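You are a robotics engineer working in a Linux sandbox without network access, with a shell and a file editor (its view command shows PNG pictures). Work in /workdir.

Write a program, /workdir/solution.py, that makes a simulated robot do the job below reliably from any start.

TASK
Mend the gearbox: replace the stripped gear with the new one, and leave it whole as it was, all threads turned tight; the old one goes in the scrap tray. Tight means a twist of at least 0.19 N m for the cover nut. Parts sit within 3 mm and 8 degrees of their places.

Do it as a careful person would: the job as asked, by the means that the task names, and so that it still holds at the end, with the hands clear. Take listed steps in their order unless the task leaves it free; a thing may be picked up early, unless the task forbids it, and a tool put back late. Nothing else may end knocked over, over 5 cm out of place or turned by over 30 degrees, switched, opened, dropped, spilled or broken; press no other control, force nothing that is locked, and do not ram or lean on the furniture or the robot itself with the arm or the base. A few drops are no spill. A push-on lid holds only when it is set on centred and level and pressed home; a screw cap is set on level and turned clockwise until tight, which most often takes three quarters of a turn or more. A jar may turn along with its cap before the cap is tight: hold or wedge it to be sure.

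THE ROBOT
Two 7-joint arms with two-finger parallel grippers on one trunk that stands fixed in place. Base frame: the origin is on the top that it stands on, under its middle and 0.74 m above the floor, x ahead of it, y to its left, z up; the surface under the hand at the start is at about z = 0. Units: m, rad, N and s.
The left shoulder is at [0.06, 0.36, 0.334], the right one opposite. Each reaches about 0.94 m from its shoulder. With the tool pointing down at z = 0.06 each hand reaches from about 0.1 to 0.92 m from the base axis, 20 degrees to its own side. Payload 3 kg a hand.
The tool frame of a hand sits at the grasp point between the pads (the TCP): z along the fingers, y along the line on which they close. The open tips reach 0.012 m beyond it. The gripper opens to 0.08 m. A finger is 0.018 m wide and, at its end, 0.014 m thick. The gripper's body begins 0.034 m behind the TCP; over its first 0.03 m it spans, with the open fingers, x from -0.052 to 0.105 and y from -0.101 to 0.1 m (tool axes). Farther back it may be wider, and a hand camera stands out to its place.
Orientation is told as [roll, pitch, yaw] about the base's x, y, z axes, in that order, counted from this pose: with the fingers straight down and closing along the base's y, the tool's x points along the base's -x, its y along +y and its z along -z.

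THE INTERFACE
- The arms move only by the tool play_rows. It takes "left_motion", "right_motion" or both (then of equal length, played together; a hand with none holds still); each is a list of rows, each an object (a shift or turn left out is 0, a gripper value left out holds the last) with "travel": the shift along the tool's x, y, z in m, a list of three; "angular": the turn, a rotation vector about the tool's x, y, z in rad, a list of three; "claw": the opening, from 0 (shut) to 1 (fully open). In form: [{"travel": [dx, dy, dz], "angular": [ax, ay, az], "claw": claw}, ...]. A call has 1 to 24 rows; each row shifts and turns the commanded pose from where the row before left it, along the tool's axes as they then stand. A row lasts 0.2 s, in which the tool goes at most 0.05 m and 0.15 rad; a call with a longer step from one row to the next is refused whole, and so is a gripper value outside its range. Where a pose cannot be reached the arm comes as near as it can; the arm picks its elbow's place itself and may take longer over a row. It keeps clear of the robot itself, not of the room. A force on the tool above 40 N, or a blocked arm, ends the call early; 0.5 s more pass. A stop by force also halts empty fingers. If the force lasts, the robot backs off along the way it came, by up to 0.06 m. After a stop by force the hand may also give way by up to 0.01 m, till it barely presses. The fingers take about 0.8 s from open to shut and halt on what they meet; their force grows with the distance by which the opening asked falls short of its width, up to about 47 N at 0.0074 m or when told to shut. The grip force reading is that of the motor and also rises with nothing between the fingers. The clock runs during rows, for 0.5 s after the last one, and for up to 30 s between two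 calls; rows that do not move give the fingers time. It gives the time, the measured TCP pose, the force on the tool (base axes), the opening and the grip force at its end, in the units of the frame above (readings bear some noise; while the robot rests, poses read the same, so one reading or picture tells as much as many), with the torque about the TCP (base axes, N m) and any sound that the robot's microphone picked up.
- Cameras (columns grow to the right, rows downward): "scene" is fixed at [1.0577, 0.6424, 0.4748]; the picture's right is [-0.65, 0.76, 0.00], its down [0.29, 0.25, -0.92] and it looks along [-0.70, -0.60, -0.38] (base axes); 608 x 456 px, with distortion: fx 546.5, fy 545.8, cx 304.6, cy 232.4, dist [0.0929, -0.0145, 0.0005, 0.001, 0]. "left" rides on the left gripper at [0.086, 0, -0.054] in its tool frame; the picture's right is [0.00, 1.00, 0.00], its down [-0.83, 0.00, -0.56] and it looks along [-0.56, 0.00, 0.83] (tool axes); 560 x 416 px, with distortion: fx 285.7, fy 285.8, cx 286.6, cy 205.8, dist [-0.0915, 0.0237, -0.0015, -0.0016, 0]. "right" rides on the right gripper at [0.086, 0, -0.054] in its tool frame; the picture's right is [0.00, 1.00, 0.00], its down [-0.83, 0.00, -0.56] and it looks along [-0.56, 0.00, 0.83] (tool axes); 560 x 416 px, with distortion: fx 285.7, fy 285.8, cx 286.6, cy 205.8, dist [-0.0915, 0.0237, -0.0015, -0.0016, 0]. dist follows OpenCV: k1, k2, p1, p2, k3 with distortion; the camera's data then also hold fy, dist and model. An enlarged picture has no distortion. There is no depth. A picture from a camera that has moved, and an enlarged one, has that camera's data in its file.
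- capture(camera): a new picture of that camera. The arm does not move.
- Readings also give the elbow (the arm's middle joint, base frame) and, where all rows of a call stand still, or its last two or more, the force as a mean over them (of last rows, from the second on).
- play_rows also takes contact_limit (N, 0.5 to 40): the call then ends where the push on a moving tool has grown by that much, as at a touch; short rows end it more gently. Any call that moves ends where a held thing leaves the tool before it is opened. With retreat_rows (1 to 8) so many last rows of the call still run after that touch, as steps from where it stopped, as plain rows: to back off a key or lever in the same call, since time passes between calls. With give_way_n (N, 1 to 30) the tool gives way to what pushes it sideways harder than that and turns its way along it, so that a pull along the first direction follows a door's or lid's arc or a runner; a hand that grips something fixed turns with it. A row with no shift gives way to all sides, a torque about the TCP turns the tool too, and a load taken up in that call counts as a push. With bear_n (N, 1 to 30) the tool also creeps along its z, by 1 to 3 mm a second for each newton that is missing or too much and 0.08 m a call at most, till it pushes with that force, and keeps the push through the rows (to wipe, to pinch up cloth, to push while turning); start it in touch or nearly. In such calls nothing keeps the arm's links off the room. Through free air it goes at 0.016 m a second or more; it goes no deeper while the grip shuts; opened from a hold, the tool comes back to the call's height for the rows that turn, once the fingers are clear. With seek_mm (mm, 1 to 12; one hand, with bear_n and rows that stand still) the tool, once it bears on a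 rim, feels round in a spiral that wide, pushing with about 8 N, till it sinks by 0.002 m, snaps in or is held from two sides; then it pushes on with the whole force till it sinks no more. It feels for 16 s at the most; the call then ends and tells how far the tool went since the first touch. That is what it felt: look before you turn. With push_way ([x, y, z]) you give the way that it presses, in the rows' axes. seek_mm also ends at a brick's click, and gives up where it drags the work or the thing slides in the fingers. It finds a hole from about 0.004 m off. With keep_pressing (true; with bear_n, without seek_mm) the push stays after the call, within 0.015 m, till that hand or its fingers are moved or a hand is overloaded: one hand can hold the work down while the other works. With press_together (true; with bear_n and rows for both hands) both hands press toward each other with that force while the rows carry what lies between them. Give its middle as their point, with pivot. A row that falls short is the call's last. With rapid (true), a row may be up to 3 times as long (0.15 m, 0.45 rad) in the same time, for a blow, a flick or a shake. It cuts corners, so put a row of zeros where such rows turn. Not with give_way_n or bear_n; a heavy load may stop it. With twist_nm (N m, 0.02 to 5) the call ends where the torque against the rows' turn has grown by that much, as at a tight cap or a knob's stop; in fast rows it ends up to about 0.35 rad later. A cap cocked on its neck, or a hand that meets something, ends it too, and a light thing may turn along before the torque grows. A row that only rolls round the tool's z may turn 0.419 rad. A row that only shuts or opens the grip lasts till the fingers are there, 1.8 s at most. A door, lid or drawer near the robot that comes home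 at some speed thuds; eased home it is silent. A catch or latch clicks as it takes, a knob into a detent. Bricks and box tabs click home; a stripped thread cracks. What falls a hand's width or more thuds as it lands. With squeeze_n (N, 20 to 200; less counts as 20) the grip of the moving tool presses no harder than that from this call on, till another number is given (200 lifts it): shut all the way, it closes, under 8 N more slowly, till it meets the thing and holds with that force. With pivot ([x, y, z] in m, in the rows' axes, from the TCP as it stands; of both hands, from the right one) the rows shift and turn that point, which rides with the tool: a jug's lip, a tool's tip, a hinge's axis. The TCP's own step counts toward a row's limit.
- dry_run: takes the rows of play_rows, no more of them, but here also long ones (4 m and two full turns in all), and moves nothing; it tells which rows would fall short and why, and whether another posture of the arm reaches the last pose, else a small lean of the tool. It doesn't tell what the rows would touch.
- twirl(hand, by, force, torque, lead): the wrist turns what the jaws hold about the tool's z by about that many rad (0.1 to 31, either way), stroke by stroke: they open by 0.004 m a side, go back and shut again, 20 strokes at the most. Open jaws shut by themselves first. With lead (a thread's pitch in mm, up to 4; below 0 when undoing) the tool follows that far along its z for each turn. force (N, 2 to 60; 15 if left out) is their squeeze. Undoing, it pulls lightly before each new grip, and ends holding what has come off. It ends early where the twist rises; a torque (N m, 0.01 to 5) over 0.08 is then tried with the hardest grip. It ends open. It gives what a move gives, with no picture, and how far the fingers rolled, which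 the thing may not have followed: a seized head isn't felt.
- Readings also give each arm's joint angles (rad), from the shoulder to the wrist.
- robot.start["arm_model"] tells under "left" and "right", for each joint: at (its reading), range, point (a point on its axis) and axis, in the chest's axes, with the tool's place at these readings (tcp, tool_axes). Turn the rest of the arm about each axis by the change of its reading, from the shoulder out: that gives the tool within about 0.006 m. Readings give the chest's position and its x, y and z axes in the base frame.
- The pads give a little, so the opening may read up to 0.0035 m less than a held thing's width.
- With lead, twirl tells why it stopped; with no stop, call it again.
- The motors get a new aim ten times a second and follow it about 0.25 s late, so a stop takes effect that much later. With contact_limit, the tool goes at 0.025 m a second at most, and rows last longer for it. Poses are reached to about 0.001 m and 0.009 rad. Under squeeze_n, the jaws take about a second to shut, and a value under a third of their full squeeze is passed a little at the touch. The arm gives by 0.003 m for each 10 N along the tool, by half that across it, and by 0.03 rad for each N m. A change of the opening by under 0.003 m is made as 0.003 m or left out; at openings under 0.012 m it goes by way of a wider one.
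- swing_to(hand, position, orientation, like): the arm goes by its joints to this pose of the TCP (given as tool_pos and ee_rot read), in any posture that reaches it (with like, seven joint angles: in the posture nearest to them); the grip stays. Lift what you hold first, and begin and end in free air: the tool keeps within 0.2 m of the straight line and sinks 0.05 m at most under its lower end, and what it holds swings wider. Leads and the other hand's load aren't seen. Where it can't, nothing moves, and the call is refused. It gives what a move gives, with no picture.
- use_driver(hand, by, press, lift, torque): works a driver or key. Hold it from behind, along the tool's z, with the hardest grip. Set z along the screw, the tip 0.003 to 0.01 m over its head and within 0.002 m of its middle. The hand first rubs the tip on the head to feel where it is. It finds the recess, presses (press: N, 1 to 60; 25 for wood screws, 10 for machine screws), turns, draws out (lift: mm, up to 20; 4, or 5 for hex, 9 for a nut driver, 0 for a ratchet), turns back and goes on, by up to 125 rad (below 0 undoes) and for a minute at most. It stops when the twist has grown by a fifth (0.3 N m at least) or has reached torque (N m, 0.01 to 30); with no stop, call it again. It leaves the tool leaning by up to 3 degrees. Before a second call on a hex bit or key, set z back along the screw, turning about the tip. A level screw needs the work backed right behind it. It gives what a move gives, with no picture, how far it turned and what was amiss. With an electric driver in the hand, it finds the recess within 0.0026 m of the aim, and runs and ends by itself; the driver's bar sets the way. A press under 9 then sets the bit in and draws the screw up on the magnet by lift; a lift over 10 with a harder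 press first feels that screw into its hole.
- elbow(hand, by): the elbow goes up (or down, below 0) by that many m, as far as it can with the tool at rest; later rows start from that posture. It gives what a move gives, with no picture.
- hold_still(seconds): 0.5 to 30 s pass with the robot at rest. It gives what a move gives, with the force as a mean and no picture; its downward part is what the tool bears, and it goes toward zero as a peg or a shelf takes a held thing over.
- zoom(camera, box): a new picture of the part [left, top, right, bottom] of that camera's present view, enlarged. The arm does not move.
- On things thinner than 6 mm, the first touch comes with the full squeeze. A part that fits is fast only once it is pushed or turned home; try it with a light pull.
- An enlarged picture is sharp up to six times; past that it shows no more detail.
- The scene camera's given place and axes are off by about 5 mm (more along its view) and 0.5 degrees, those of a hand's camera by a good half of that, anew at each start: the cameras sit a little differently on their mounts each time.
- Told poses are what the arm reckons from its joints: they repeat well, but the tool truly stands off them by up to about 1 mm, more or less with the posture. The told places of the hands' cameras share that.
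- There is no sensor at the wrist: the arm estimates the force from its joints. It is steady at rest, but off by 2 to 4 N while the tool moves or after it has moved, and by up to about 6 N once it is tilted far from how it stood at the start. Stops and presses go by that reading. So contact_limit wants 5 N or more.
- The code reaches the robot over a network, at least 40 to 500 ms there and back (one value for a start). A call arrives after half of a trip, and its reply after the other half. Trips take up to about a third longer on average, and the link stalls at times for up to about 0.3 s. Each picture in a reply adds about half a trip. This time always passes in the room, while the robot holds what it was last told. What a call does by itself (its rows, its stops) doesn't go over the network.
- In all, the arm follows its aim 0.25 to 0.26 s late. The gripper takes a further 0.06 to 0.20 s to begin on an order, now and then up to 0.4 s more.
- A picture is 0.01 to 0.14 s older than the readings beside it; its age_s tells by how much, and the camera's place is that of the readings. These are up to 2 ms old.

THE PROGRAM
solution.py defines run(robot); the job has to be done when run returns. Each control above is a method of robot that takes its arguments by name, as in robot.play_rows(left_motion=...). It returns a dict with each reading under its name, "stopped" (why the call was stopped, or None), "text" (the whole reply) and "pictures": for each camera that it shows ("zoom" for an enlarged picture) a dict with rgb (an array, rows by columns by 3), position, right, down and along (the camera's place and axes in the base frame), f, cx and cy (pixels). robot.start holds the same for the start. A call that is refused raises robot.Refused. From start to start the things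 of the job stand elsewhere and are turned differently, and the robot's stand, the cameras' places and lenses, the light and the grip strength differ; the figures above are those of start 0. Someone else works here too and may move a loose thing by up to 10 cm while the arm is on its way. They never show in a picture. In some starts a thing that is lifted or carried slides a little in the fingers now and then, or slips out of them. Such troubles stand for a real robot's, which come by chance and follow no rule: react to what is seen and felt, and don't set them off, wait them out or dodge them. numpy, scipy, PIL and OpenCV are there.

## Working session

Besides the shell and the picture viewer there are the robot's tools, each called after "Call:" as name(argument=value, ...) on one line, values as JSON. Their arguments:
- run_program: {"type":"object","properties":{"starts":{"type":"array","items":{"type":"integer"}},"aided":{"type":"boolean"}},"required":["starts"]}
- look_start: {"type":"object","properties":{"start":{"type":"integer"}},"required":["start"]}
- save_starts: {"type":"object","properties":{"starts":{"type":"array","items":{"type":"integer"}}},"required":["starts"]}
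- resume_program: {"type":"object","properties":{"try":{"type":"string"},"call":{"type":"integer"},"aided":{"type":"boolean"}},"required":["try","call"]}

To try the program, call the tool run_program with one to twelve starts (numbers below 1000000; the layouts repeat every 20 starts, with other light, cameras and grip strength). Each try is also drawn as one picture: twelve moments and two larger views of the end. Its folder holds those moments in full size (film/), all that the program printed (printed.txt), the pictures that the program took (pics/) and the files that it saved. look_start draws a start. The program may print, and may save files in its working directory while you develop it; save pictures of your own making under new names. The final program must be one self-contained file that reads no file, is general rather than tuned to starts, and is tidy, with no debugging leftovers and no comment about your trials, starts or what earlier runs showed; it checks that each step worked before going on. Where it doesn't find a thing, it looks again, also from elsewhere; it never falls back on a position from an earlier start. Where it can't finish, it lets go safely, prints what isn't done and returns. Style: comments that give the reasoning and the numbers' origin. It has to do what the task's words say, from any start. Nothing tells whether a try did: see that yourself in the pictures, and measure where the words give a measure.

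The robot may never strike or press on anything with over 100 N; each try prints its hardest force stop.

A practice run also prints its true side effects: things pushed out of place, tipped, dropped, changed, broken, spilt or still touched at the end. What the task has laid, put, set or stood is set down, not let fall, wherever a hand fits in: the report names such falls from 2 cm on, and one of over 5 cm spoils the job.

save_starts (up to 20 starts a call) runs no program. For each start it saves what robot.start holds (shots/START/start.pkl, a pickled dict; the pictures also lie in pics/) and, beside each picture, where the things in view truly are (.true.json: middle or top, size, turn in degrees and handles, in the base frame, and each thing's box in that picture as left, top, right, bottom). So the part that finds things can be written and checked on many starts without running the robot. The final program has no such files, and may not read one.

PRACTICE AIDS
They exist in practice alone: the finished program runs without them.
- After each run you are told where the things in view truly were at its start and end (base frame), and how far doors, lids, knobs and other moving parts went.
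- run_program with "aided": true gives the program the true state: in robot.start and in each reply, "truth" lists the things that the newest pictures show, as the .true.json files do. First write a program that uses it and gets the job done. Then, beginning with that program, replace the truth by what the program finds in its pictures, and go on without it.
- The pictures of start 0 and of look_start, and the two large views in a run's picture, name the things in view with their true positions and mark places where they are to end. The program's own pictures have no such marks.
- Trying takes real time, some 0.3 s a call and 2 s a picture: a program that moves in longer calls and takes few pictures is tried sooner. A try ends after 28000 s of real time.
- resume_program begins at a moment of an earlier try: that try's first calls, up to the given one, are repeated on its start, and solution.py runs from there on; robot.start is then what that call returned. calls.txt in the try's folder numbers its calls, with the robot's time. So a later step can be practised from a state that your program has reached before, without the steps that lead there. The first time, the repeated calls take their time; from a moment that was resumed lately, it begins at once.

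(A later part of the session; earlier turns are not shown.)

View /workdir/pics/b.png

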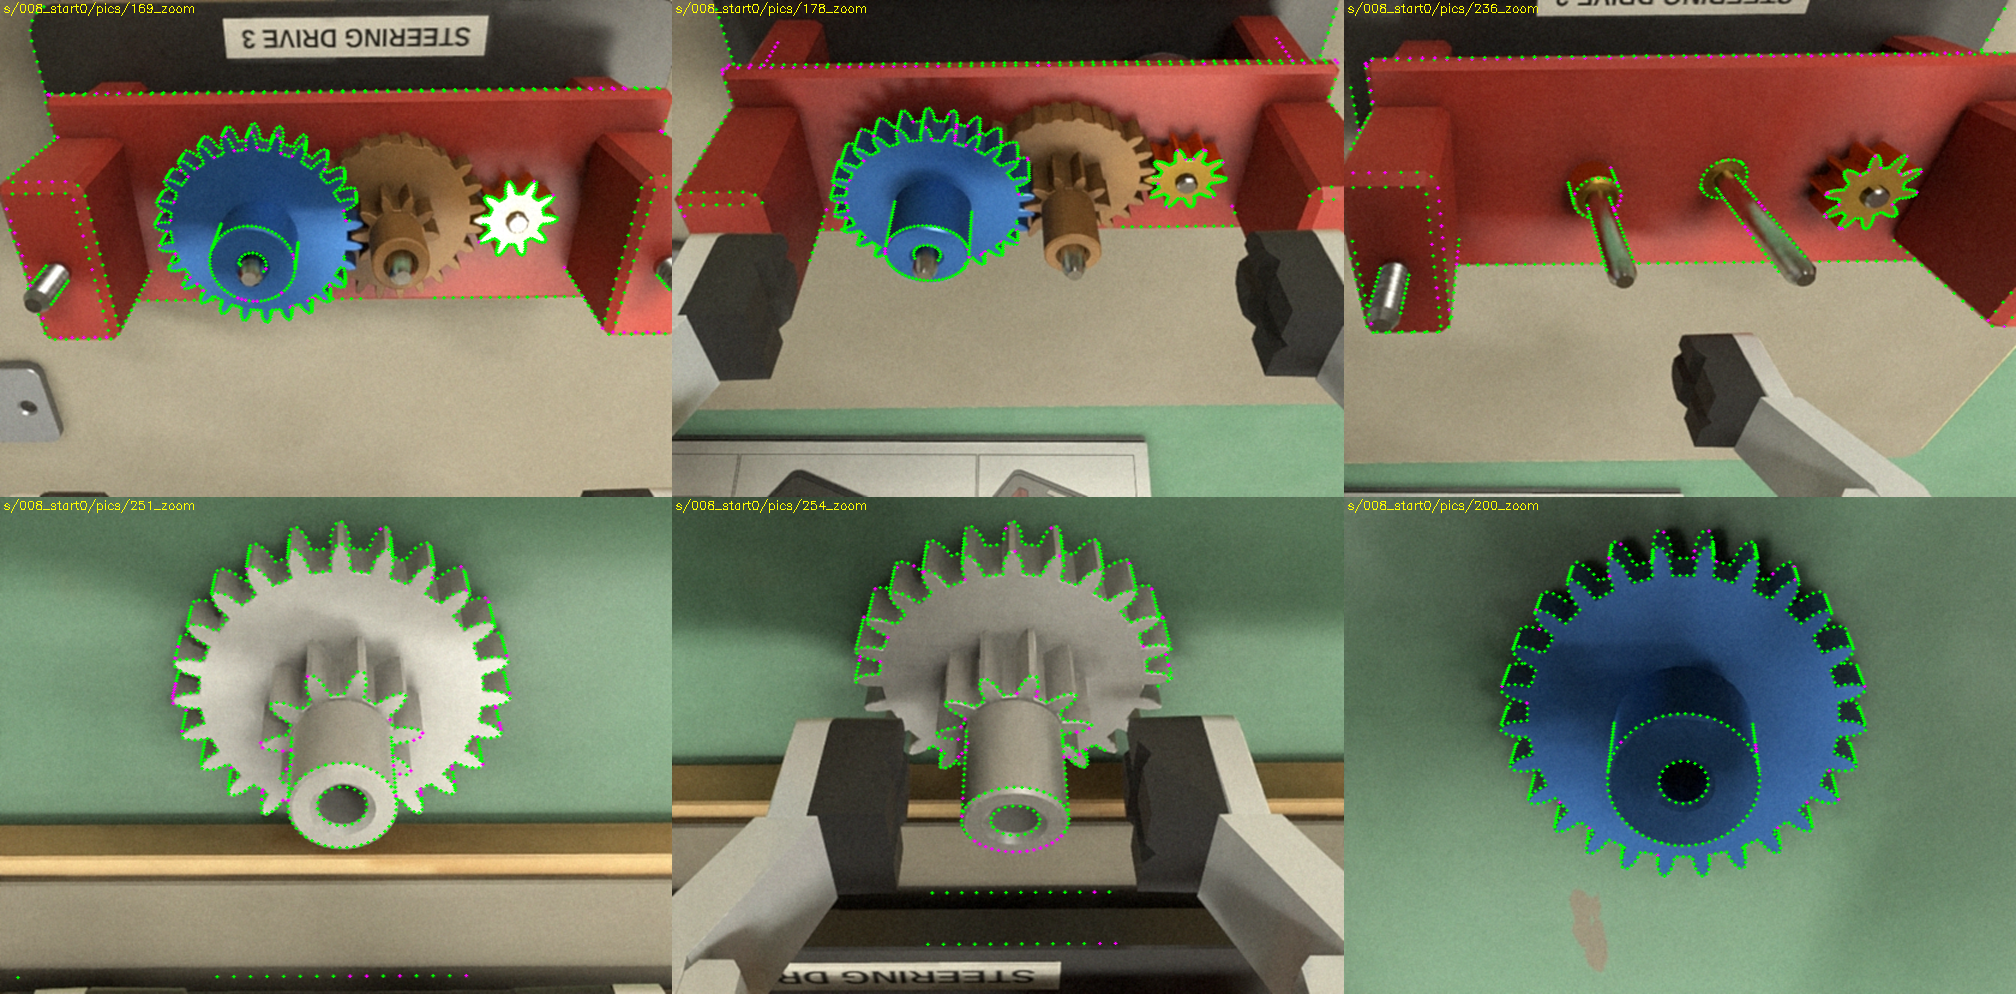

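```bash
cd /workdir; sed -i '1s/.*/exec(open("\/workdir\/dev\/g3.py").read().rsplit("if __name__",1)[0])/' dev/g4.py; python3 dev/g4.py | tail -n +2
```

```text
0.5702695972007458 [0.3302 0.1201 0.011 ]
Ax=330.54, Ay=120.01, Aa=9.21(±0.27), kr=12.54, kn=11.43, kz0=10.85, kz1=23.81, kc=7.37, kh=4.28
Cx=590.54, Cy=114.47, Ca=0.16, Ex=368.98, Ey=0.08, Ea=0.15, cl=167.59(±0.13), cw=43.72, cc=5.12(±0.20), cz1=5.13, bol=61.42(±0.42), bow=22.60(±0.12), box=-7.18(±0.24), boz=17.71, h1=4.37, h2=3.14
Tx=159.53(±0.10), Ty=125.82(±0.18), Ta=0.04, tl=109.45(±0.33), tw=88.27(±0.31), tz=29.47(±0.34), tt=4.54, tc=5.33(±0.48)
```

```bash
cd /workdir && ls -la . src dev runs pics | head -120 && cat src/10_geom.py src/20_shapes.py
```

```text
.:
total 40
drwxr-xr-x  8 agent agent 4096 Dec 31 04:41 .
drwxr-xr-x 22 root  root  4096 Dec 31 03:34 ..
drwxr-xr-x  2 agent agent 4096 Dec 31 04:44 dev
drwxr-xr-x  2 agent agent 4096 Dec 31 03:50 pics
drwxr-xr-x  9 agent agent 4096 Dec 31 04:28 runs
drwxr-xr-x 22 agent agent 4096 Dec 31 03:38 shots
-rw-r--r--  1 agent agent 7273 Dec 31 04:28 solution.py
drwxr-xr-x  2 agent agent 4096 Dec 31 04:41 src
drwxr-xr-x  3 agent agent 4096 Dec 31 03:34 start0

dev:
total 80
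drwxr-xr-x 2 agent agent 4096 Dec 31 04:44 .
drwxr-xr-x 8 agent agent 4096 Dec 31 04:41 ..
-rw-r--r-- 1 agent agent 1041 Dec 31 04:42 D1.json
-rw-r--r-- 1 agent agent 1937 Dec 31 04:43 D2.json
-rw-r--r-- 1 agent agent 2849 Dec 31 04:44 D3.json
-rw-r--r-- 1 agent agent 2540 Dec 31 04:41 ba.py
-rw-r--r-- 1 agent agent 1134 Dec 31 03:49 e1.py
-rw-r--r-- 1 agent agent  697 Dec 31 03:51 e2.py
-rw-r--r-- 1 agent agent  709 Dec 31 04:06 e3.py
-rw-r--r-- 1 agent agent  938 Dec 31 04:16 e4.py
-rw-r--r-- 1 agent agent 1659 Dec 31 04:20 e5.py
-rw-r--r-- 1 agent agent 2568 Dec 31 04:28 e6.py
-rw-r--r-- 1 agent agent  874 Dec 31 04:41 g1.py
-rw-r--r-- 1 agent agent 2192 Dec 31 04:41 g2.py
-rw-r--r-- 1 agent agent 3359 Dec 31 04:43 g3.py
-rw-r--r-- 1 agent agent 2530 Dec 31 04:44 g4.py
-rw-r--r-- 1 agent agent 4705 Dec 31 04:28 lib.py
-rw-r--r-- 1 agent agent  685 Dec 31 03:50 mont.py
-rw-r--r-- 1 agent agent 1348 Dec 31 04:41 vis.py

pics:
total 12408
drwxr-xr-x 2 agent agent    4096 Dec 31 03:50 .
drwxr-xr-x 8 agent agent    4096 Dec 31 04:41 ..
-rw-r--r-- 1 agent agent 1727982 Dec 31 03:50 a.png
-rw-r--r-- 1 agent agent 2902116 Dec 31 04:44 b.png
-rw-r--r-- 1 agent agent 4097866 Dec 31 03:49 m0.png
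-rw-r--r-- 1 agent agent 3963269 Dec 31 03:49 m1.png

runs:
total 36
drwxr-xr-x 9 agent agent 4096 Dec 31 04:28 .
drwxr-xr-x 8 agent agent 4096 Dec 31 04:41 ..
drwxr-xr-x 4 agent agent 4096 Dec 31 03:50 002_start0
drwxr-xr-x 4 agent agent 4096 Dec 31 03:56 003_start0
drwxr-xr-x 4 agent agent 4096 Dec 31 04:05 004_start0
drwxr-xr-x 4 agent agent 4096 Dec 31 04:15 005_start0
drwxr-xr-x 4 agent agent 4096 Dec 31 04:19 006_start0
drwxr-xr-x 4 agent agent 4096 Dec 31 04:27 007_start0
drwxr-xr-x 4 agent agent 4096 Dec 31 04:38 008_start0

src:
total 28
drwxr-xr-x 2 agent agent 4096 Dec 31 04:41 .
drwxr-xr-x 8 agent agent 4096 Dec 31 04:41 ..
-rw-r--r-- 1 agent agent 1641 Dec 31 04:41 10_geom.py
-rw-r--r-- 1 agent agent 5158 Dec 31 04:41 20_shapes.py
-rw-r--r-- 1 agent agent 8029 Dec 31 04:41 40_vision.py
import math

import cv2
import numpy as np
from scipy.spatial.transform import Rotation

MM = 0.001
UP = np.array([0.0, 0.0, 1.0])
TOOL_DOWN = np.diag([-1.0, 1.0, -1.0])      # the tool's axes at roll = pitch = yaw = 0


# --------------------------------------------------------------------------------------
# Poses: 4 x 4 matrices, in metres
# --------------------------------------------------------------------------------------

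def pose(p=(0, 0, 0), R=None):
    T = np.eye(4)
    T[:3, 3] = p
    if R is not None:
        T[:3, :3] = R
    return T


def spin(vector):
    return Rotation.from_rotvec(vector).as_matrix()


def about_z(angle):
    return spin([0, 0, angle])


def turn_vector(R):
    return Rotation.from_matrix(R).as_rotvec()


def inverse(T):
    return pose(-T[:3, :3].T @ T[:3, 3], T[:3, :3].T)


def carry(T, points):
    return np.asarray(points, float) @ T[:3, :3].T + T[:3, 3]


def shifted(T, by):
    return pose(T[:3, 3] + by, T[:3, :3])


def unit(v):
    return v / np.maximum(np.linalg.norm(v, axis=-1, keepdims=True), 1e-12)


def wrap(angle, period=2 * math.pi):
    return (angle + period / 2) % period - period / 2


def heading(T):
    return math.atan2(T[1, 0], T[0, 0])


def lean(T):
    """Angle between a part's axis and the vertical."""
    return math.acos(min(1.0, max(-1.0, T[2, 2])))


def shortest_turn(a, b):
    """The least rotation that takes the direction a to b."""
    axis = np.cross(a, b)
    if np.linalg.norm(axis) < 1e-9 and a @ b < 0:
        return spin(math.pi * unit(np.cross(a, [0.6, 0.8, 0.0])))
    return spin(unit(axis) * math.atan2(np.linalg.norm(axis), a @ b))


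# --------------------------------------------------------------------------------------
# Shapes: every part is a stack of upright prisms. Sizes are in mm.
# --------------------------------------------------------------------------------------

def circle(r, x=0.0, y=0.0):
    a = np.linspace(0, 2 * math.pi, 48, endpoint=False)
    return np.c_[x + r * np.cos(a), y + r * np.sin(a)]


def slab(length, width, corner, x=0.0, y=0.0):
    """Outline of a rectangle with rounded corners."""
    points = []
    for k, (sx, sy) in enumerate([(1, 1), (-1, 1), (-1, -1), (1, -1)]):
        a = (k + np.linspace(0, 1, 9)) * math.pi / 2
        points.append(np.c_[x + sx * (length / 2 - corner) + corner * np.cos(a),
                            y + sy * (width / 2 - corner) + corner * np.sin(a)])
    return np.vstack(points)


def cog(teeth, profile):
    """Outline of a toothed wheel, one tooth along x. profile: (radius, half width), root to tip."""
    flank = [(r, math.asin(half / r)) for r, half in profile]
    tooth = [(r, -a) for r, a in flank] + flank[::-1]
    return np.array([(r * math.cos(a + 2 * math.pi * k / teeth), r * math.sin(a + 2 * math.pi * k / teeth))
                     for k in range(teeth) for r, a in tooth])


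def along_outline(outline, spacing):
    """Evenly spaced points on a closed outline, and its direction at each."""
    sides = np.roll(outline, -1, axis=0) - outline
    lengths = np.linalg.norm(sides, axis=1)
    ends = np.cumsum(lengths)
    count = max(8, round(ends[-1] / spacing))
    s = (np.arange(count) + 0.5) * ends[-1] / count
    k = np.searchsorted(ends, s)
    way = unit(sides[k])
    return outline[k] + way * (s - ends[k] + lengths[k])[:, None], way


class Prism:
    """An outline drawn up from z0 to z1. rims: which of its rims ('t'op, 'b'ottom) and
    'u'pright flanks show as clean edges; holes: (outline, z) of openings in its faces."""
    CELL = 0.25 * MM

    def __init__(self, outline, z0, z1, spacing=2.0, rims="tbu", holes=()):
        self.outline, self.z0, self.z1 = outline * MM, z0 * MM, z1 * MM
        self.flanks = "u" in rims
        self.low, self.high = self.outline.min(0) - MM, self.outline.max(0) + MM
        self.filled = np.zeros(np.ceil((self.high - self.low) / self.CELL).astype(int)[::-1] + 1, np.uint8)
        cv2.fillPoly(self.filled, [np.round((self.outline - self.low) / self.CELL).astype(np.int32)], 1)
        # An edge point is tested for being hidden from a spot 0.5 mm outside the solid.
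        edges = [np.zeros((0, 9))]
        loops = [(outline, z1, 1, 1)] * ("t" in rims) + [(outline, z0, -1, 1)] * ("b" in rims)
        loops += [(hole, z, 1 if z > z0 else -1, 0) for hole, z in holes]
        for loop, z, face, outer in loops:
            p, way = along_outline(loop, spacing if outer else min(spacing, 1.0))
            p, way = np.c_[p, np.full(len(p), z)], np.c_[way, np.zeros(len(p))]
            clear = np.cross(way, UP) * 0.5 * outer + UP * (0.3 if outer and face < 0 else 0.3 * face)
            edges.append(np.c_[p * MM, way, (p + clear) * MM])
        self.edges = np.vstack(edges)
        self.heights = np.linspace(z0, z1, max(2, round((z1 - z0) / spacing)) + 2)[1:-1] * MM

    def edges_from(self, eye):
        """Rows of point, direction and test spot; the flanks' contours depend on the eye."""
        if not self.flanks:
            return self.edges
        sides = np.roll(self.outline, -1, axis=0) - self.outline
        outward = unit(np.c_[sides[:, 1], -sides[:, 0]])
        facing = ((eye[:2] - self.outline) * outward).sum(1) > 0
        before = np.roll(outward, 1, axis=0)
        convex = before[:, 0] * outward[:, 1] - before[:, 1] * outward[:, 0] > 0
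        k = np.nonzero((facing != np.roll(facing, 1)) & convex)[0]
        p = np.c_[np.repeat(self.outline[k], len(self.heights), 0), np.tile(self.heights, len(k))]
        out = np.c_[np.repeat(unit(outward + before)[k], len(self.heights), 0), np.zeros(len(p))]
        return np.vstack([self.edges, np.c_[p, np.tile(UP, (len(p), 1)), p + out * 0.5 * MM]])

    def hides(self, spots, eye):
        """Which of the sight lines from the spots to the eye pass through the prism."""
        ray = eye - spots
        ray[np.abs(ray) < 1e-9] = 1e-9
        a, b = (np.r_[self.low, self.z0] - spots) / ray, (np.r_[self.high, self.z1] - spots) / ray
        enter, leave = np.maximum(np.minimum(a, b).max(1), 0), np.minimum(np.maximum(a, b).min(1), 1)
        hidden = np.zeros(len(spots), bool)
        k = np.nonzero(enter < leave)[0]
        t = enter[k, None] + (leave - enter)[k, None] * np.linspace(0.02, 0.98, 14)
        cells = np.round((spots[k, None, :2] + t[..., None] * ray[k, None, :2] - self.low) / self.CELL).astype(int)
        hidden[k] = self.filled[cells[..., 1], cells[..., 0]].any(1)
        return hidden


class Body:
    """A shape (a list of prisms) at a pose."""

    def __init__(self, shape, T):
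        self.shape, self.T = shape, T

    def hides(self, spots, eye):
        back = inverse(self.T)
        spots, eye = carry(back, spots), carry(back, eye)
        return np.any([prism.hides(spots, eye) for prism in self.shape], axis=0)
```

```bash
cd /workdir && cat src/40_vision.py dev/vis.py dev/ba.py dev/g4.py && cat dev/D3.json
```

```text
# --------------------------------------------------------------------------------------
# Seeing: the edges of a shape are drawn onto the edges in the pictures
# --------------------------------------------------------------------------------------

# The hand camera in the tool frame as the maker gives it (columns: right, down, along).
MOUNT = pose([0.086, 0, -0.054], np.array([[0, 1, 0], [-0.8269, 0, -0.5623], [-0.5623, 0, 0.8269]]).T)


class View:
    """A picture freed of distortion. T is the camera's pose in the base frame."""

    def __init__(self, picture):
        self.T = pose(picture["position"], Rotation.from_matrix(
            np.array([picture["right"], picture["down"], picture["along"]]).T).as_matrix())
        self.f = np.array([picture["f"], picture.get("fy", picture["f"])])
        self.centre = np.array([picture["cx"], picture["cy"]])
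        self.rgb = np.ascontiguousarray(picture["rgb"])
        self.size = np.array(self.rgb.shape[1::-1])
        valid = (self.rgb.max(2) > 0).astype(np.uint8) * 255      # an enlargement may have a black margin
        valid = cv2.morphologyEx(valid, cv2.MORPH_CLOSE, np.ones((1, 151), np.uint8)) \
            & cv2.morphologyEx(valid, cv2.MORPH_CLOSE, np.ones((151, 1), np.uint8))
        if picture.get("dist") is not None:
            K = np.array([[self.f[0], 0, self.centre[0]], [0, self.f[1], self.centre[1]], [0, 0, 1]])
            maps = cv2.initUndistortRectifyMap(K, np.array(picture["dist"], float), None, K,
                                               tuple(self.size), cv2.CV_32FC1)
            self.rgb, valid = cv2.remap(self.rgb, *maps, cv2.INTER_CUBIC), cv2.remap(valid, *maps, cv2.INTER_LINEAR)
        self.valid = cv2.erode(valid, np.ones((7, 7), np.uint8), borderValue=0) == 255
        # The square root evens out the contrast between lit parts and those in the hand's shadow.
        self.tone = cv2.GaussianBlur(np.sqrt(self.rgb.astype(np.float32) + 6), (0, 0), 0.9)
        self.masks = []                                            # bodies that only hide things
        self.tool = None
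        self._grain = None

    def pixel(self, points):
        q = carry(inverse(self.T), points)
        return q[..., :2] / np.maximum(q[..., 2:], 1e-3) * self.f + self.centre

    def inside(self, px):
        k = np.round(np.clip(px, 0, self.size - 1)).astype(int)
        return self.valid[k[..., 1], k[..., 0]]

    def scale(self, point):
        """Pixels to the metre at a point."""
        return self.f[0] / max(carry(inverse(self.T), point)[2], 0.02)

    def ground(self, px, z):
        """Where the sight lines of these pixels meet the height z."""
        px = np.asarray(px, float)
        ray = np.concatenate([(px - self.centre) / self.f, np.ones(px.shape[:-1] + (1,))], -1) @ self.T[:3, :3].T
        return self.T[:3, 3] + ray * ((z - self.T[2, 3]) / np.minimum(ray[..., 2:], -1e-6))

    def shows(self, points, bodies=()):
        points = np.atleast_2d(points)
        seen = self.inside(self.pixel(points)) & (carry(inverse(self.T), points)[:, 2] > 0.02)
        for body in [*bodies, *self.masks]:
            k = np.nonzero(seen)[0]
            seen[k] = ~body.hides(points[k], self.T[:3, 3])
        return seen

    def edges(self, body, others=()):
        """The edge points of a body that this view can see, and their directions (base frame)."""
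        eye = carry(inverse(body.T), self.T[:3, 3])
        rows = np.vstack([prism.edges_from(eye) for prism in body.shape])
        rows = rows[self.shows(carry(body.T, rows[:, 6:]), [body, *others])]
        return carry(body.T, rows[:, :3]), rows[:, 3:6] @ body.T[:3, :3].T

    def across(self, points, ways):
        """Pixels of edge points, and the directions across the edges there."""
        px = self.pixel(points)
        way = unit(self.pixel(points + ways * 1e-4) - px)
        return px, np.c_[-way[:, 1], way[:, 0]]

    def nearest_edges(self, px, normals, reach):
        """For each pixel: how far along its normal the likeliest edge lies, and how clear that is (0 to 1)."""
        steps = np.arange(-math.ceil(reach) - 2, math.ceil(reach) + 2.1, 0.5)
        line = px[:, None] + steps[:, None] * normals[:, None]
        side = np.c_[normals[:, 1], -normals[:, 0]][:, None]
        a, b, c = (cv2.remap(self.tone, (line + k * side).astype(np.float32), None, cv2.INTER_LINEAR,
                             borderMode=cv2.BORDER_REPLICATE) for k in (-1, 0, 1))
        profile = (a + b + c) / 3
        slope = np.linalg.norm(profile[:, 2:] - profile[:, :-2], axis=2)
        slant = np.linalg.norm(c - a, axis=2)[:, 1:-1] / 2          # an edge that runs another way
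        left, middle, right = slope[:, :-2], slope[:, 1:-1], slope[:, 2:]
        steps = steps[2:-2]
        # Grain alone gives slopes of about 0.1 in these units.
        clear = middle ** 2 / (middle ** 2 + 0.25 ** 2) * (middle > 1.3 * slant[:, 1:-1])
        merit = clear * middle ** 0.3 * np.exp(-(steps / reach) ** 2) * ((middle >= left) & (middle > right))
        k, rows = merit.argmax(1), np.arange(len(px))
        l, m, r = left[rows, k], middle[rows, k], right[rows, k]
        offset = steps[k] + 0.25 * np.clip((r - l) / np.maximum(2 * m - l - r, 1e-6), -1, 1)
        return offset, clear[rows, k] * (merit[rows, k] > 0)


FREE = np.eye(6)                    # shifts along x, y, z, then turns about them
FLAT = FREE[:, [0, 1, 5]]           # a thing that stands on a level surface
LEVEL = FREE[:, [0, 1, 2, 5]]


def pixel_rates(view, points, normals):
    """Pixels along each normal for a metre's shift of its point (base axes)."""
    q = carry(inverse(view.T), points)
    n = normals * view.f
    return np.c_[n, -(n * q[:, :2]).sum(1) / q[:, 2]] / q[:, 2:] @ view.T[:3, :3].T


def twisted(T, step):
    return pose(T[:3, 3] + step[:3], spin(step[3:]) @ T[:3, :3])


def edge_gaps(view, points, ways, reach):
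    """Gaps (px) between drawn and seen edges, with weights that drop the strays. reach is in m."""
    px, normals = view.across(points, ways)
    reach = min(max(reach * view.scale(points.mean(0)), 1.5), 30)
    gap, clear = view.nearest_edges(px, normals, reach)
    return gap, clear / (1 + (gap / (0.45 * reach)) ** 2) ** 2, pixel_rates(view, points, normals)


def agreement(view, points, ways):
    """Per edge point: whether the picture has an edge within 0.35 mm (1 px at least), from 0 to 1."""
    px, normals = view.across(points, ways)
    near = max(0.35 * MM * view.scale(points.mean(0)), 1.0)
    gap, clear = view.nearest_edges(px, normals, 2 * near)
    return clear * np.exp(-0.5 * (gap / near) ** 2)


def match(views, body, others=()):
    """The share of the body's visible edges that the pictures bear out."""
    found = [agreement(v, *e) for v in views if len((e := v.edges(body, others))[0])]
    found = np.concatenate(found + [[]])
    return float(found.sum() / max(len(found), 40))


def fit(views, body, freedom=FREE, reach=2 * MM, others=()):
    """Moves the body, within its freedom, till its edges lie on those in the views.
    The search narrows from reach to half a millimetre. Returns the match."""
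    for width in np.geomspace(reach, 0.5 * MM, 4):
        seen = [(v, carry(inverse(body.T), p), w @ body.T[:3, :3])
                for v in views for p, w in [v.edges(body, others)] if len(p) > 8]
        for _ in range(3 if seen else 0):
            # A weak pull towards no change (1 px for 3 mm or 0.1 rad) tames what the edges leave open.
            H, g = np.diag([1 / (3 * MM)] * 3 + [10] * 3) ** 2, np.zeros(6)
            for view, own, ways in seen:
                points = carry(body.T, own)
                gap, weight, rate = edge_gaps(view, points, ways @ body.T[:3, :3].T, width)
                J = np.c_[rate, np.cross(points - body.T[:3, 3], rate)]
                H, g = H + J.T @ (J * weight[:, None]), g + J.T @ (gap * weight)
            body.T = twisted(body.T, freedom @ np.linalg.solve(freedom.T @ H @ freedom, freedom.T @ g))
    return match(views, body, others)


import json, glob, os, sys
for f in ['10_geom','20_shapes','30_parts','40_vision','45_find']:
    p=f'/workdir/src/{f}.py'
    if os.path.exists(p): exec(compile(open(p).read(),p,'exec'))
np.set_printoptions(precision=4,suppress=True,linewidth=200)
def load(path,off=(0.0007,-0.001,-0.0004),mount=None):
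    d=json.load(open(path+'.json')); d['rgb']=cv2.imread(path+'.png')[:,:,::-1]
    v=View(d); v.name=path
    v.tool=shifted(v.T@inverse(MOUNT),-np.array(off))
    if 'scene' not in path: v.T=v.tool@(MOUNT if mount is None else mount)
    return v
def overlay(v,bodies,s=2,others=()):
    im=cv2.resize(v.rgb[:,:,::-1],None,fx=s,fy=s,interpolation=cv2.INTER_CUBIC).copy()
    for b in bodies:
        p,w=v.edges(b,[o for o in [*bodies,*others] if o is not b])
        if not len(p): continue
        a=agreement(v,p,w)
        for (x,y),q in zip((v.pixel(p)+0.5)*s-0.5,a): cv2.circle(im,(int(x*16),int(y*16)),18,(0,255,0) if q>0.4 else (255,0,255),-1,cv2.LINE_AA,4)
    cv2.putText(im,v.name[-26:],(3,12),0,0.4,(0,255,255))
    return im
def sheet(ims,cols,out='/workdir/pics/b.png'):
    h=max(i.shape[0] for i in ims);w=max(i.shape[1] for i in ims)
    W=np.zeros((h*((len(ims)+cols-1)//cols),w*cols,3),np.uint8)
    for k,i in enumerate(ims): W[(k//cols)*h:(k//cols)*h+i.shape[0],(k%cols)*w:(k%cols)*w+i.shape[1]]=i
    cv2.imwrite(out,W)
exec(open('/workdir/dev/vis.py').read())
def finger_masks(tool,w):
    out=[]
    for s in (1,-1):
        o=np.array([(w/2-2.5,13),(w/2+15,13),(w/2+17,-8),(w/2+42,-36),(w/2+42,-45),(w/2+8,-45),(w/2+8,-22),(w/2-2.5,-11)])*[s,1]
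        out.append(Prism(o,-11,11,rims=''))
    out.append(Prism(np.array([(-101,-33),(101,-33),(101,-70),(-101,-70)]),-52,31,rims=''))
    return [Body(out,tool@pose(R=np.array([[0,0,1],[1,0,0],[0,1,0.]])))]
def mount_of(D): return MOUNT@pose(np.array([D['cx'],D['cy'],D['cz']])*MM,spin(np.array([D['crx'],D['cry'],D['crz']])*0.01))
def bundle(D,keys,build,views,reaches=(3,2,1.5,1,0.7,0.5,0.4,0.4),verbose=True):
    """build(D,view)->bodies"""
    def geo(D,cache):
        res=[]
        for v in views:
            T=v.tool@mount_of(D); bs=build(D,v,cache); rows=[]
            for b in bs:
                eye=carry(inverse(b.T),T[:3,3])
                r=np.vstack([p.edges_from(eye) for p in b.shape])
                rows.append(np.c_[carry(b.T,r[:,:3]),r[:,3:6]@b.T[:3,:3].T,carry(b.T,r[:,6:])])
            res.append((T,bs,np.vstack(rows)))
        return res
    for reach in reaches:
        G=geo(D,{}); obs=[]
        for v,(T,bs,r) in zip(views,G):
            v.T=T; k=np.nonzero(v.shows(r[:,6:],bs))[0]
            px,n=v.across(r[k,:3],r[k,3:6]); gap,w,_=edge_gaps(v,r[k,:3],r[k,3:6],reach*MM)
            obs.append((k,px,n,gap,w))
        J=[]
        for key in keys:
            for h in (1e-3,-1e-3,1e-5,-1e-5):
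                G2=geo({**D,key:D[key]+h},{})
                if all(len(a[2])==len(b[2]) for a,b in zip(G,G2)): break
            col=[]
            for v,(T,bs,r),(k,px,n,gap,w) in zip(views,G2,obs):
                v.T=T; c=((v.pixel(r[k,:3])-px)*n).sum(1)/h; c[np.abs(c)>100]=0; col.append(c)
            J.append(np.concatenate(col))
        J=np.array(J).T; gap=np.concatenate([o[3] for o in obs]); w=np.concatenate([o[4] for o in obs])
        H=J.T@(J*w[:,None])+np.eye(len(keys))*2
        st=np.linalg.solve(H,J.T@(gap*w))
        for key,s in zip(keys,st): D[key]+=s
        if verbose: print(reach,'rms',round(float(np.sqrt((gap**2*w).sum()/w.sum())),3),'w',round(w.mean(),3),'step',round(np.abs(st).max(),3))
    for v in views: v.T=v.tool@mount_of(D)
    sd=np.sqrt(np.diag(np.linalg.inv(H)))
    print(', '.join(f'{k}={D[k]:.2f}'+(f'(±{s:.2f})' if s>0.1 else '') for k,s in zip(keys,sd)))
    return D
def P6(D,k): return pose(np.array([D[k+'x'],D[k+'y'],D[k+'z']])*MM,spin(np.array([D.get(k+'rx',0),D.get(k+'ry',0),0])*0.01)@about_z(math.radians(D[k+'a'])))
exec(open("/workdir/dev/g3.py").read().rsplit("if __name__",1)[0])
D=json.load(open('/workdir/dev/D2.json'))
D.update(kr=12.5,kn=11.4,kz0=10,kz1=24,kc=7,kh=3.2,cl=168,cw=44,cc=5,cz1=6,bol=58,bow=22,box=-9,boz=19,h1=4.2,h2=3.2,h2c=4)
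def knob(D,n=12):
    a=np.linspace(-1,1,7)[:-1]; r=D['kn']+(D['kr']-D['kn'])*(1-a**2)
    t=np.concatenate([(k+a/2)*2*np.pi/n for k in range(n)]); r=np.tile(r,n)
    return np.c_[r*np.cos(t),r*np.sin(t)]
def nut(D): return [Prism(circle(D['kc']),0,D['kz0'],1,'bu'),Prism(knob(D),D['kz0'],D['kz1'],1,'tbu',[(circle(D['kh']),D['kz1'])])]
def cover(D):
    g=type('o',(),D)
    return [Prism(slab(g.cl,g.cw,g.cc),0,g.cz1,2,'tb',[(circle(g.h1,74),g.cz1),(circle(g.h1,-74),g.cz1)]),Prism(slab(g.bol,g.bow,g.bow/2-0.1,g.box),g.cz1,g.boz,2,'tu',[(circle(g.h2,9.4),g.boz),(circle(g.h2,-27),g.boz)])]
P7='/workdir/runs/007_start0/pics/';P2='/workdir/runs/002_start0/pics/';P3='/workdir/runs/003_start0/pics/'
M=mount_of(D)
def L(p,w):
    v=load(p,mount=M); v.masks=finger_masks(v.tool,w); return v
if __name__=='__main__':
  print(sorted(os.path.basename(f) for f in glob.glob(P7+'*.png')))
  nv=[L(P7+'131_zoom',48),L(P7+'133_left',48),L(P7+'155_left',40)]
  D.update(Ax=330,Ay=120,Az=11,Aa=0)
  best=[]
  for a in range(0,30,5):
    b=Body(nut(D),P6({**D,'Aa':a},'A')); best.append((fit(nv,b,FLAT),b.T))
  s,T=max(best,key=lambda x:x[0]); print(s,T[:3,3]); D['Ax'],D['Ay']=T[:2,3]/MM; D['Aa']=math.degrees(heading(T))
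  bn=lambda D,v,c:[Body(nut(D),P6(D,'A'))]
  bundle(D,'Ax Ay Aa kr kn kz0 kz1 kc kh'.split(),bn,nv,(1.5,1,1,0.7,0.5,0.4,0.4),False)
  cv=[L(P7+'140_left',40),L(P7+'142_left',40),L(P7+'155_left',40)]+[vs[1],vs[2]]
  for v in cv: v.T=v.tool@M
  D.update(Cx=590.5,Cy=113.7,Cz=96,Ca=0,Ex=369,Ey=0,Ez=11,Ea=0)
  bc=lambda D,v,c:[Body(cover(D),P6(D,'C' if ('140' in v.name or '142' in v.name) else 'E'))]
  bundle(D,'Cx Cy Ca Ex Ey Ea cl cw cc cz1 bol bow box boz h1 h2'.split(),bc,cv,(2,1.5,1,1,0.7,0.5,0.4,0.4),False)
  tv=[L(P+'222_left',14),L(P+'227_left',32),vs[2]]
  D.update(Tx=160,Ty=125,Tz=11,Ta=0,tl=108,tw=88,tz=28,tt=4,tc=3,tf=4)
  def tray(D): return [Prism(slab(D['tl'],D['tw'],D['tc']),0,D['tz'],3,'tbu',[(slab(D['tl']-2*D['tt'],D['tw']-2*D['tt'],1),D['tz'])])]
  bt=lambda D,v,c:[Body(tray(D),P6(D,'T'))]
  bundle(D,'Tx Ty Ta tl tw tz tt tc'.split(),bt,tv,(2,1.5,1,1,0.7,0.5),False)
  json.dump(D,open('/workdir/dev/D3.json','w'))
  sheet([overlay(v,bn(D,v,{}),1.2) for v in nv[:1]]+[overlay(v,bc(D,v,{}),1.2) for v in cv[:3]]+[overlay(v,bt(D,v,{}),1.2) for v in tv[:2]],3)
{"cx": -0.978415401388439, "cy": 1.8806832003367506, "cz": -4.289932821572327, "crx": -0.011169212976541533, "cry": 0.0890739384436862, "crz": 0.5369451769788238, "Fx": 590.4713359143005, "Fy": 113.76240699015793, "Fz": 11, "Fa": 0.12648142691642492, "bl": 200, "bw": 100, "bc": 10.3393910791329, "bz": 10.09376271857356, "dl": 168.30668193132803, "dw": 64.59304012868296, "dz0": 44.95882567392566, "dz1": 46.31581651440332, "pl": 19.980752140235257, "pw": 43.89804263287846, "px": 74.08354421921103, "pz": 84.61103305344929, "ll": 15.348066829670184, "lw": 43.60132561068151, "lx": 74.26065955171293, "sr": 2.9947388953220098, "st": 74.24466472260337, "s1": 9.289336101157827, "s2": -26.94460792949231, "shr": 2.925058820021689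, "mx": 44.0605455696439, "ma": 0.04276020406815874, "mz0": 49, "mz1": 57.4682455604691, "c1z": 49.26955129094896, "c2z": 58.259966015644686, "cr": 6.085441276219223, "p0": 7.735884677049635, "ph0": 1.4482882651391646, "ph1": 1.2851689277899623, "ph2": 1.0611999368280023, "p3": 11.674330619094249, "ph3": 0.4533741885704893, "Nx": 621.0790713762829, "Ny": 221.3101830607443, "Nz": 0, "Na": 15.344689262833695, "Ox": 563.5450810784064, "Oy": 114.00858220366851, "Oz": 70.3552923608581, "Oa": 7.004301224231228, "w0": 21.656046292285637, "wh0": 1.4479318440117337, "wh1": 1.3662625111224982, "wh2": 1.0842296061390777, "w3": 25.71813257856094, "wh3": 0.4139269782840659, "wz": 7.579740921241329, "npz": 18.02773647543381, "nhr": 7.169041753322687, "nz": 33.328660437835495, "nbr": 3.2643136875567067, "o0": 23.605169322420522, "oh0": 1.3815750513860259, "oh1": 1.2853135428417386, "oh2": 1.029030421373798, "o3": 27.674713168565003, "oh3": 0.40458745760567283, "oz": 7.688614416704455, "ohr": 10.486579478457028, "ot": 23.841345813757766, "obr": 3.38442725770995, "Qx": 399.98316879442774, "Qy": 259.036117308056, "Qz": 0, "Qa": 6.86658782195023, "ch": 2.0050920939151635, "dc": 1.0, "Na2": 25.347573465015415, "kr": 12.541371344074802, "kn": 11.430451181714503, "kz0": 10.84541194970165, "kz1": 23.811475137602688, "kc": 7.372981392223799, "kh": 4.280876302507405, "cl": 167.58716581732543, "cw": 43.72409328742036, "cc": 5.116919607496676, "cz1": 5.132878264784236, "bol": 61.420084711619594, "bow": 22.595784509785478, "box": -7.180903935537825, "boz": 17.707696723046016, "h1": 4.366372139942173, "h2": 3.1388480128845124, "h2c": 4, "Ax": 330.53856098318283, "Ay": 120.00879495409444, "Az": 11, "Aa": 9.20605592412825, "Cx": 590.5375823607166, "Cy": 114.47038451070011, "Cz": 96, "Ca": 0.16075189106264656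, "Ex": 368.98069253336297, "Ey": 0.08012726947959194, "Ez": 11, "Ea": 0.146965984162635, "Tx": 159.53447448723082, "Ty": 125.81959337457822, "Tz": 11, "Ta": 0.04125298351800957, "tl": 109.4482447207502, "tw": 88.27190888994721, "tz": 29.473110188378904, "tt": 4.543033131800779, "tc": 5.327289340305145, "tf": 4}
```

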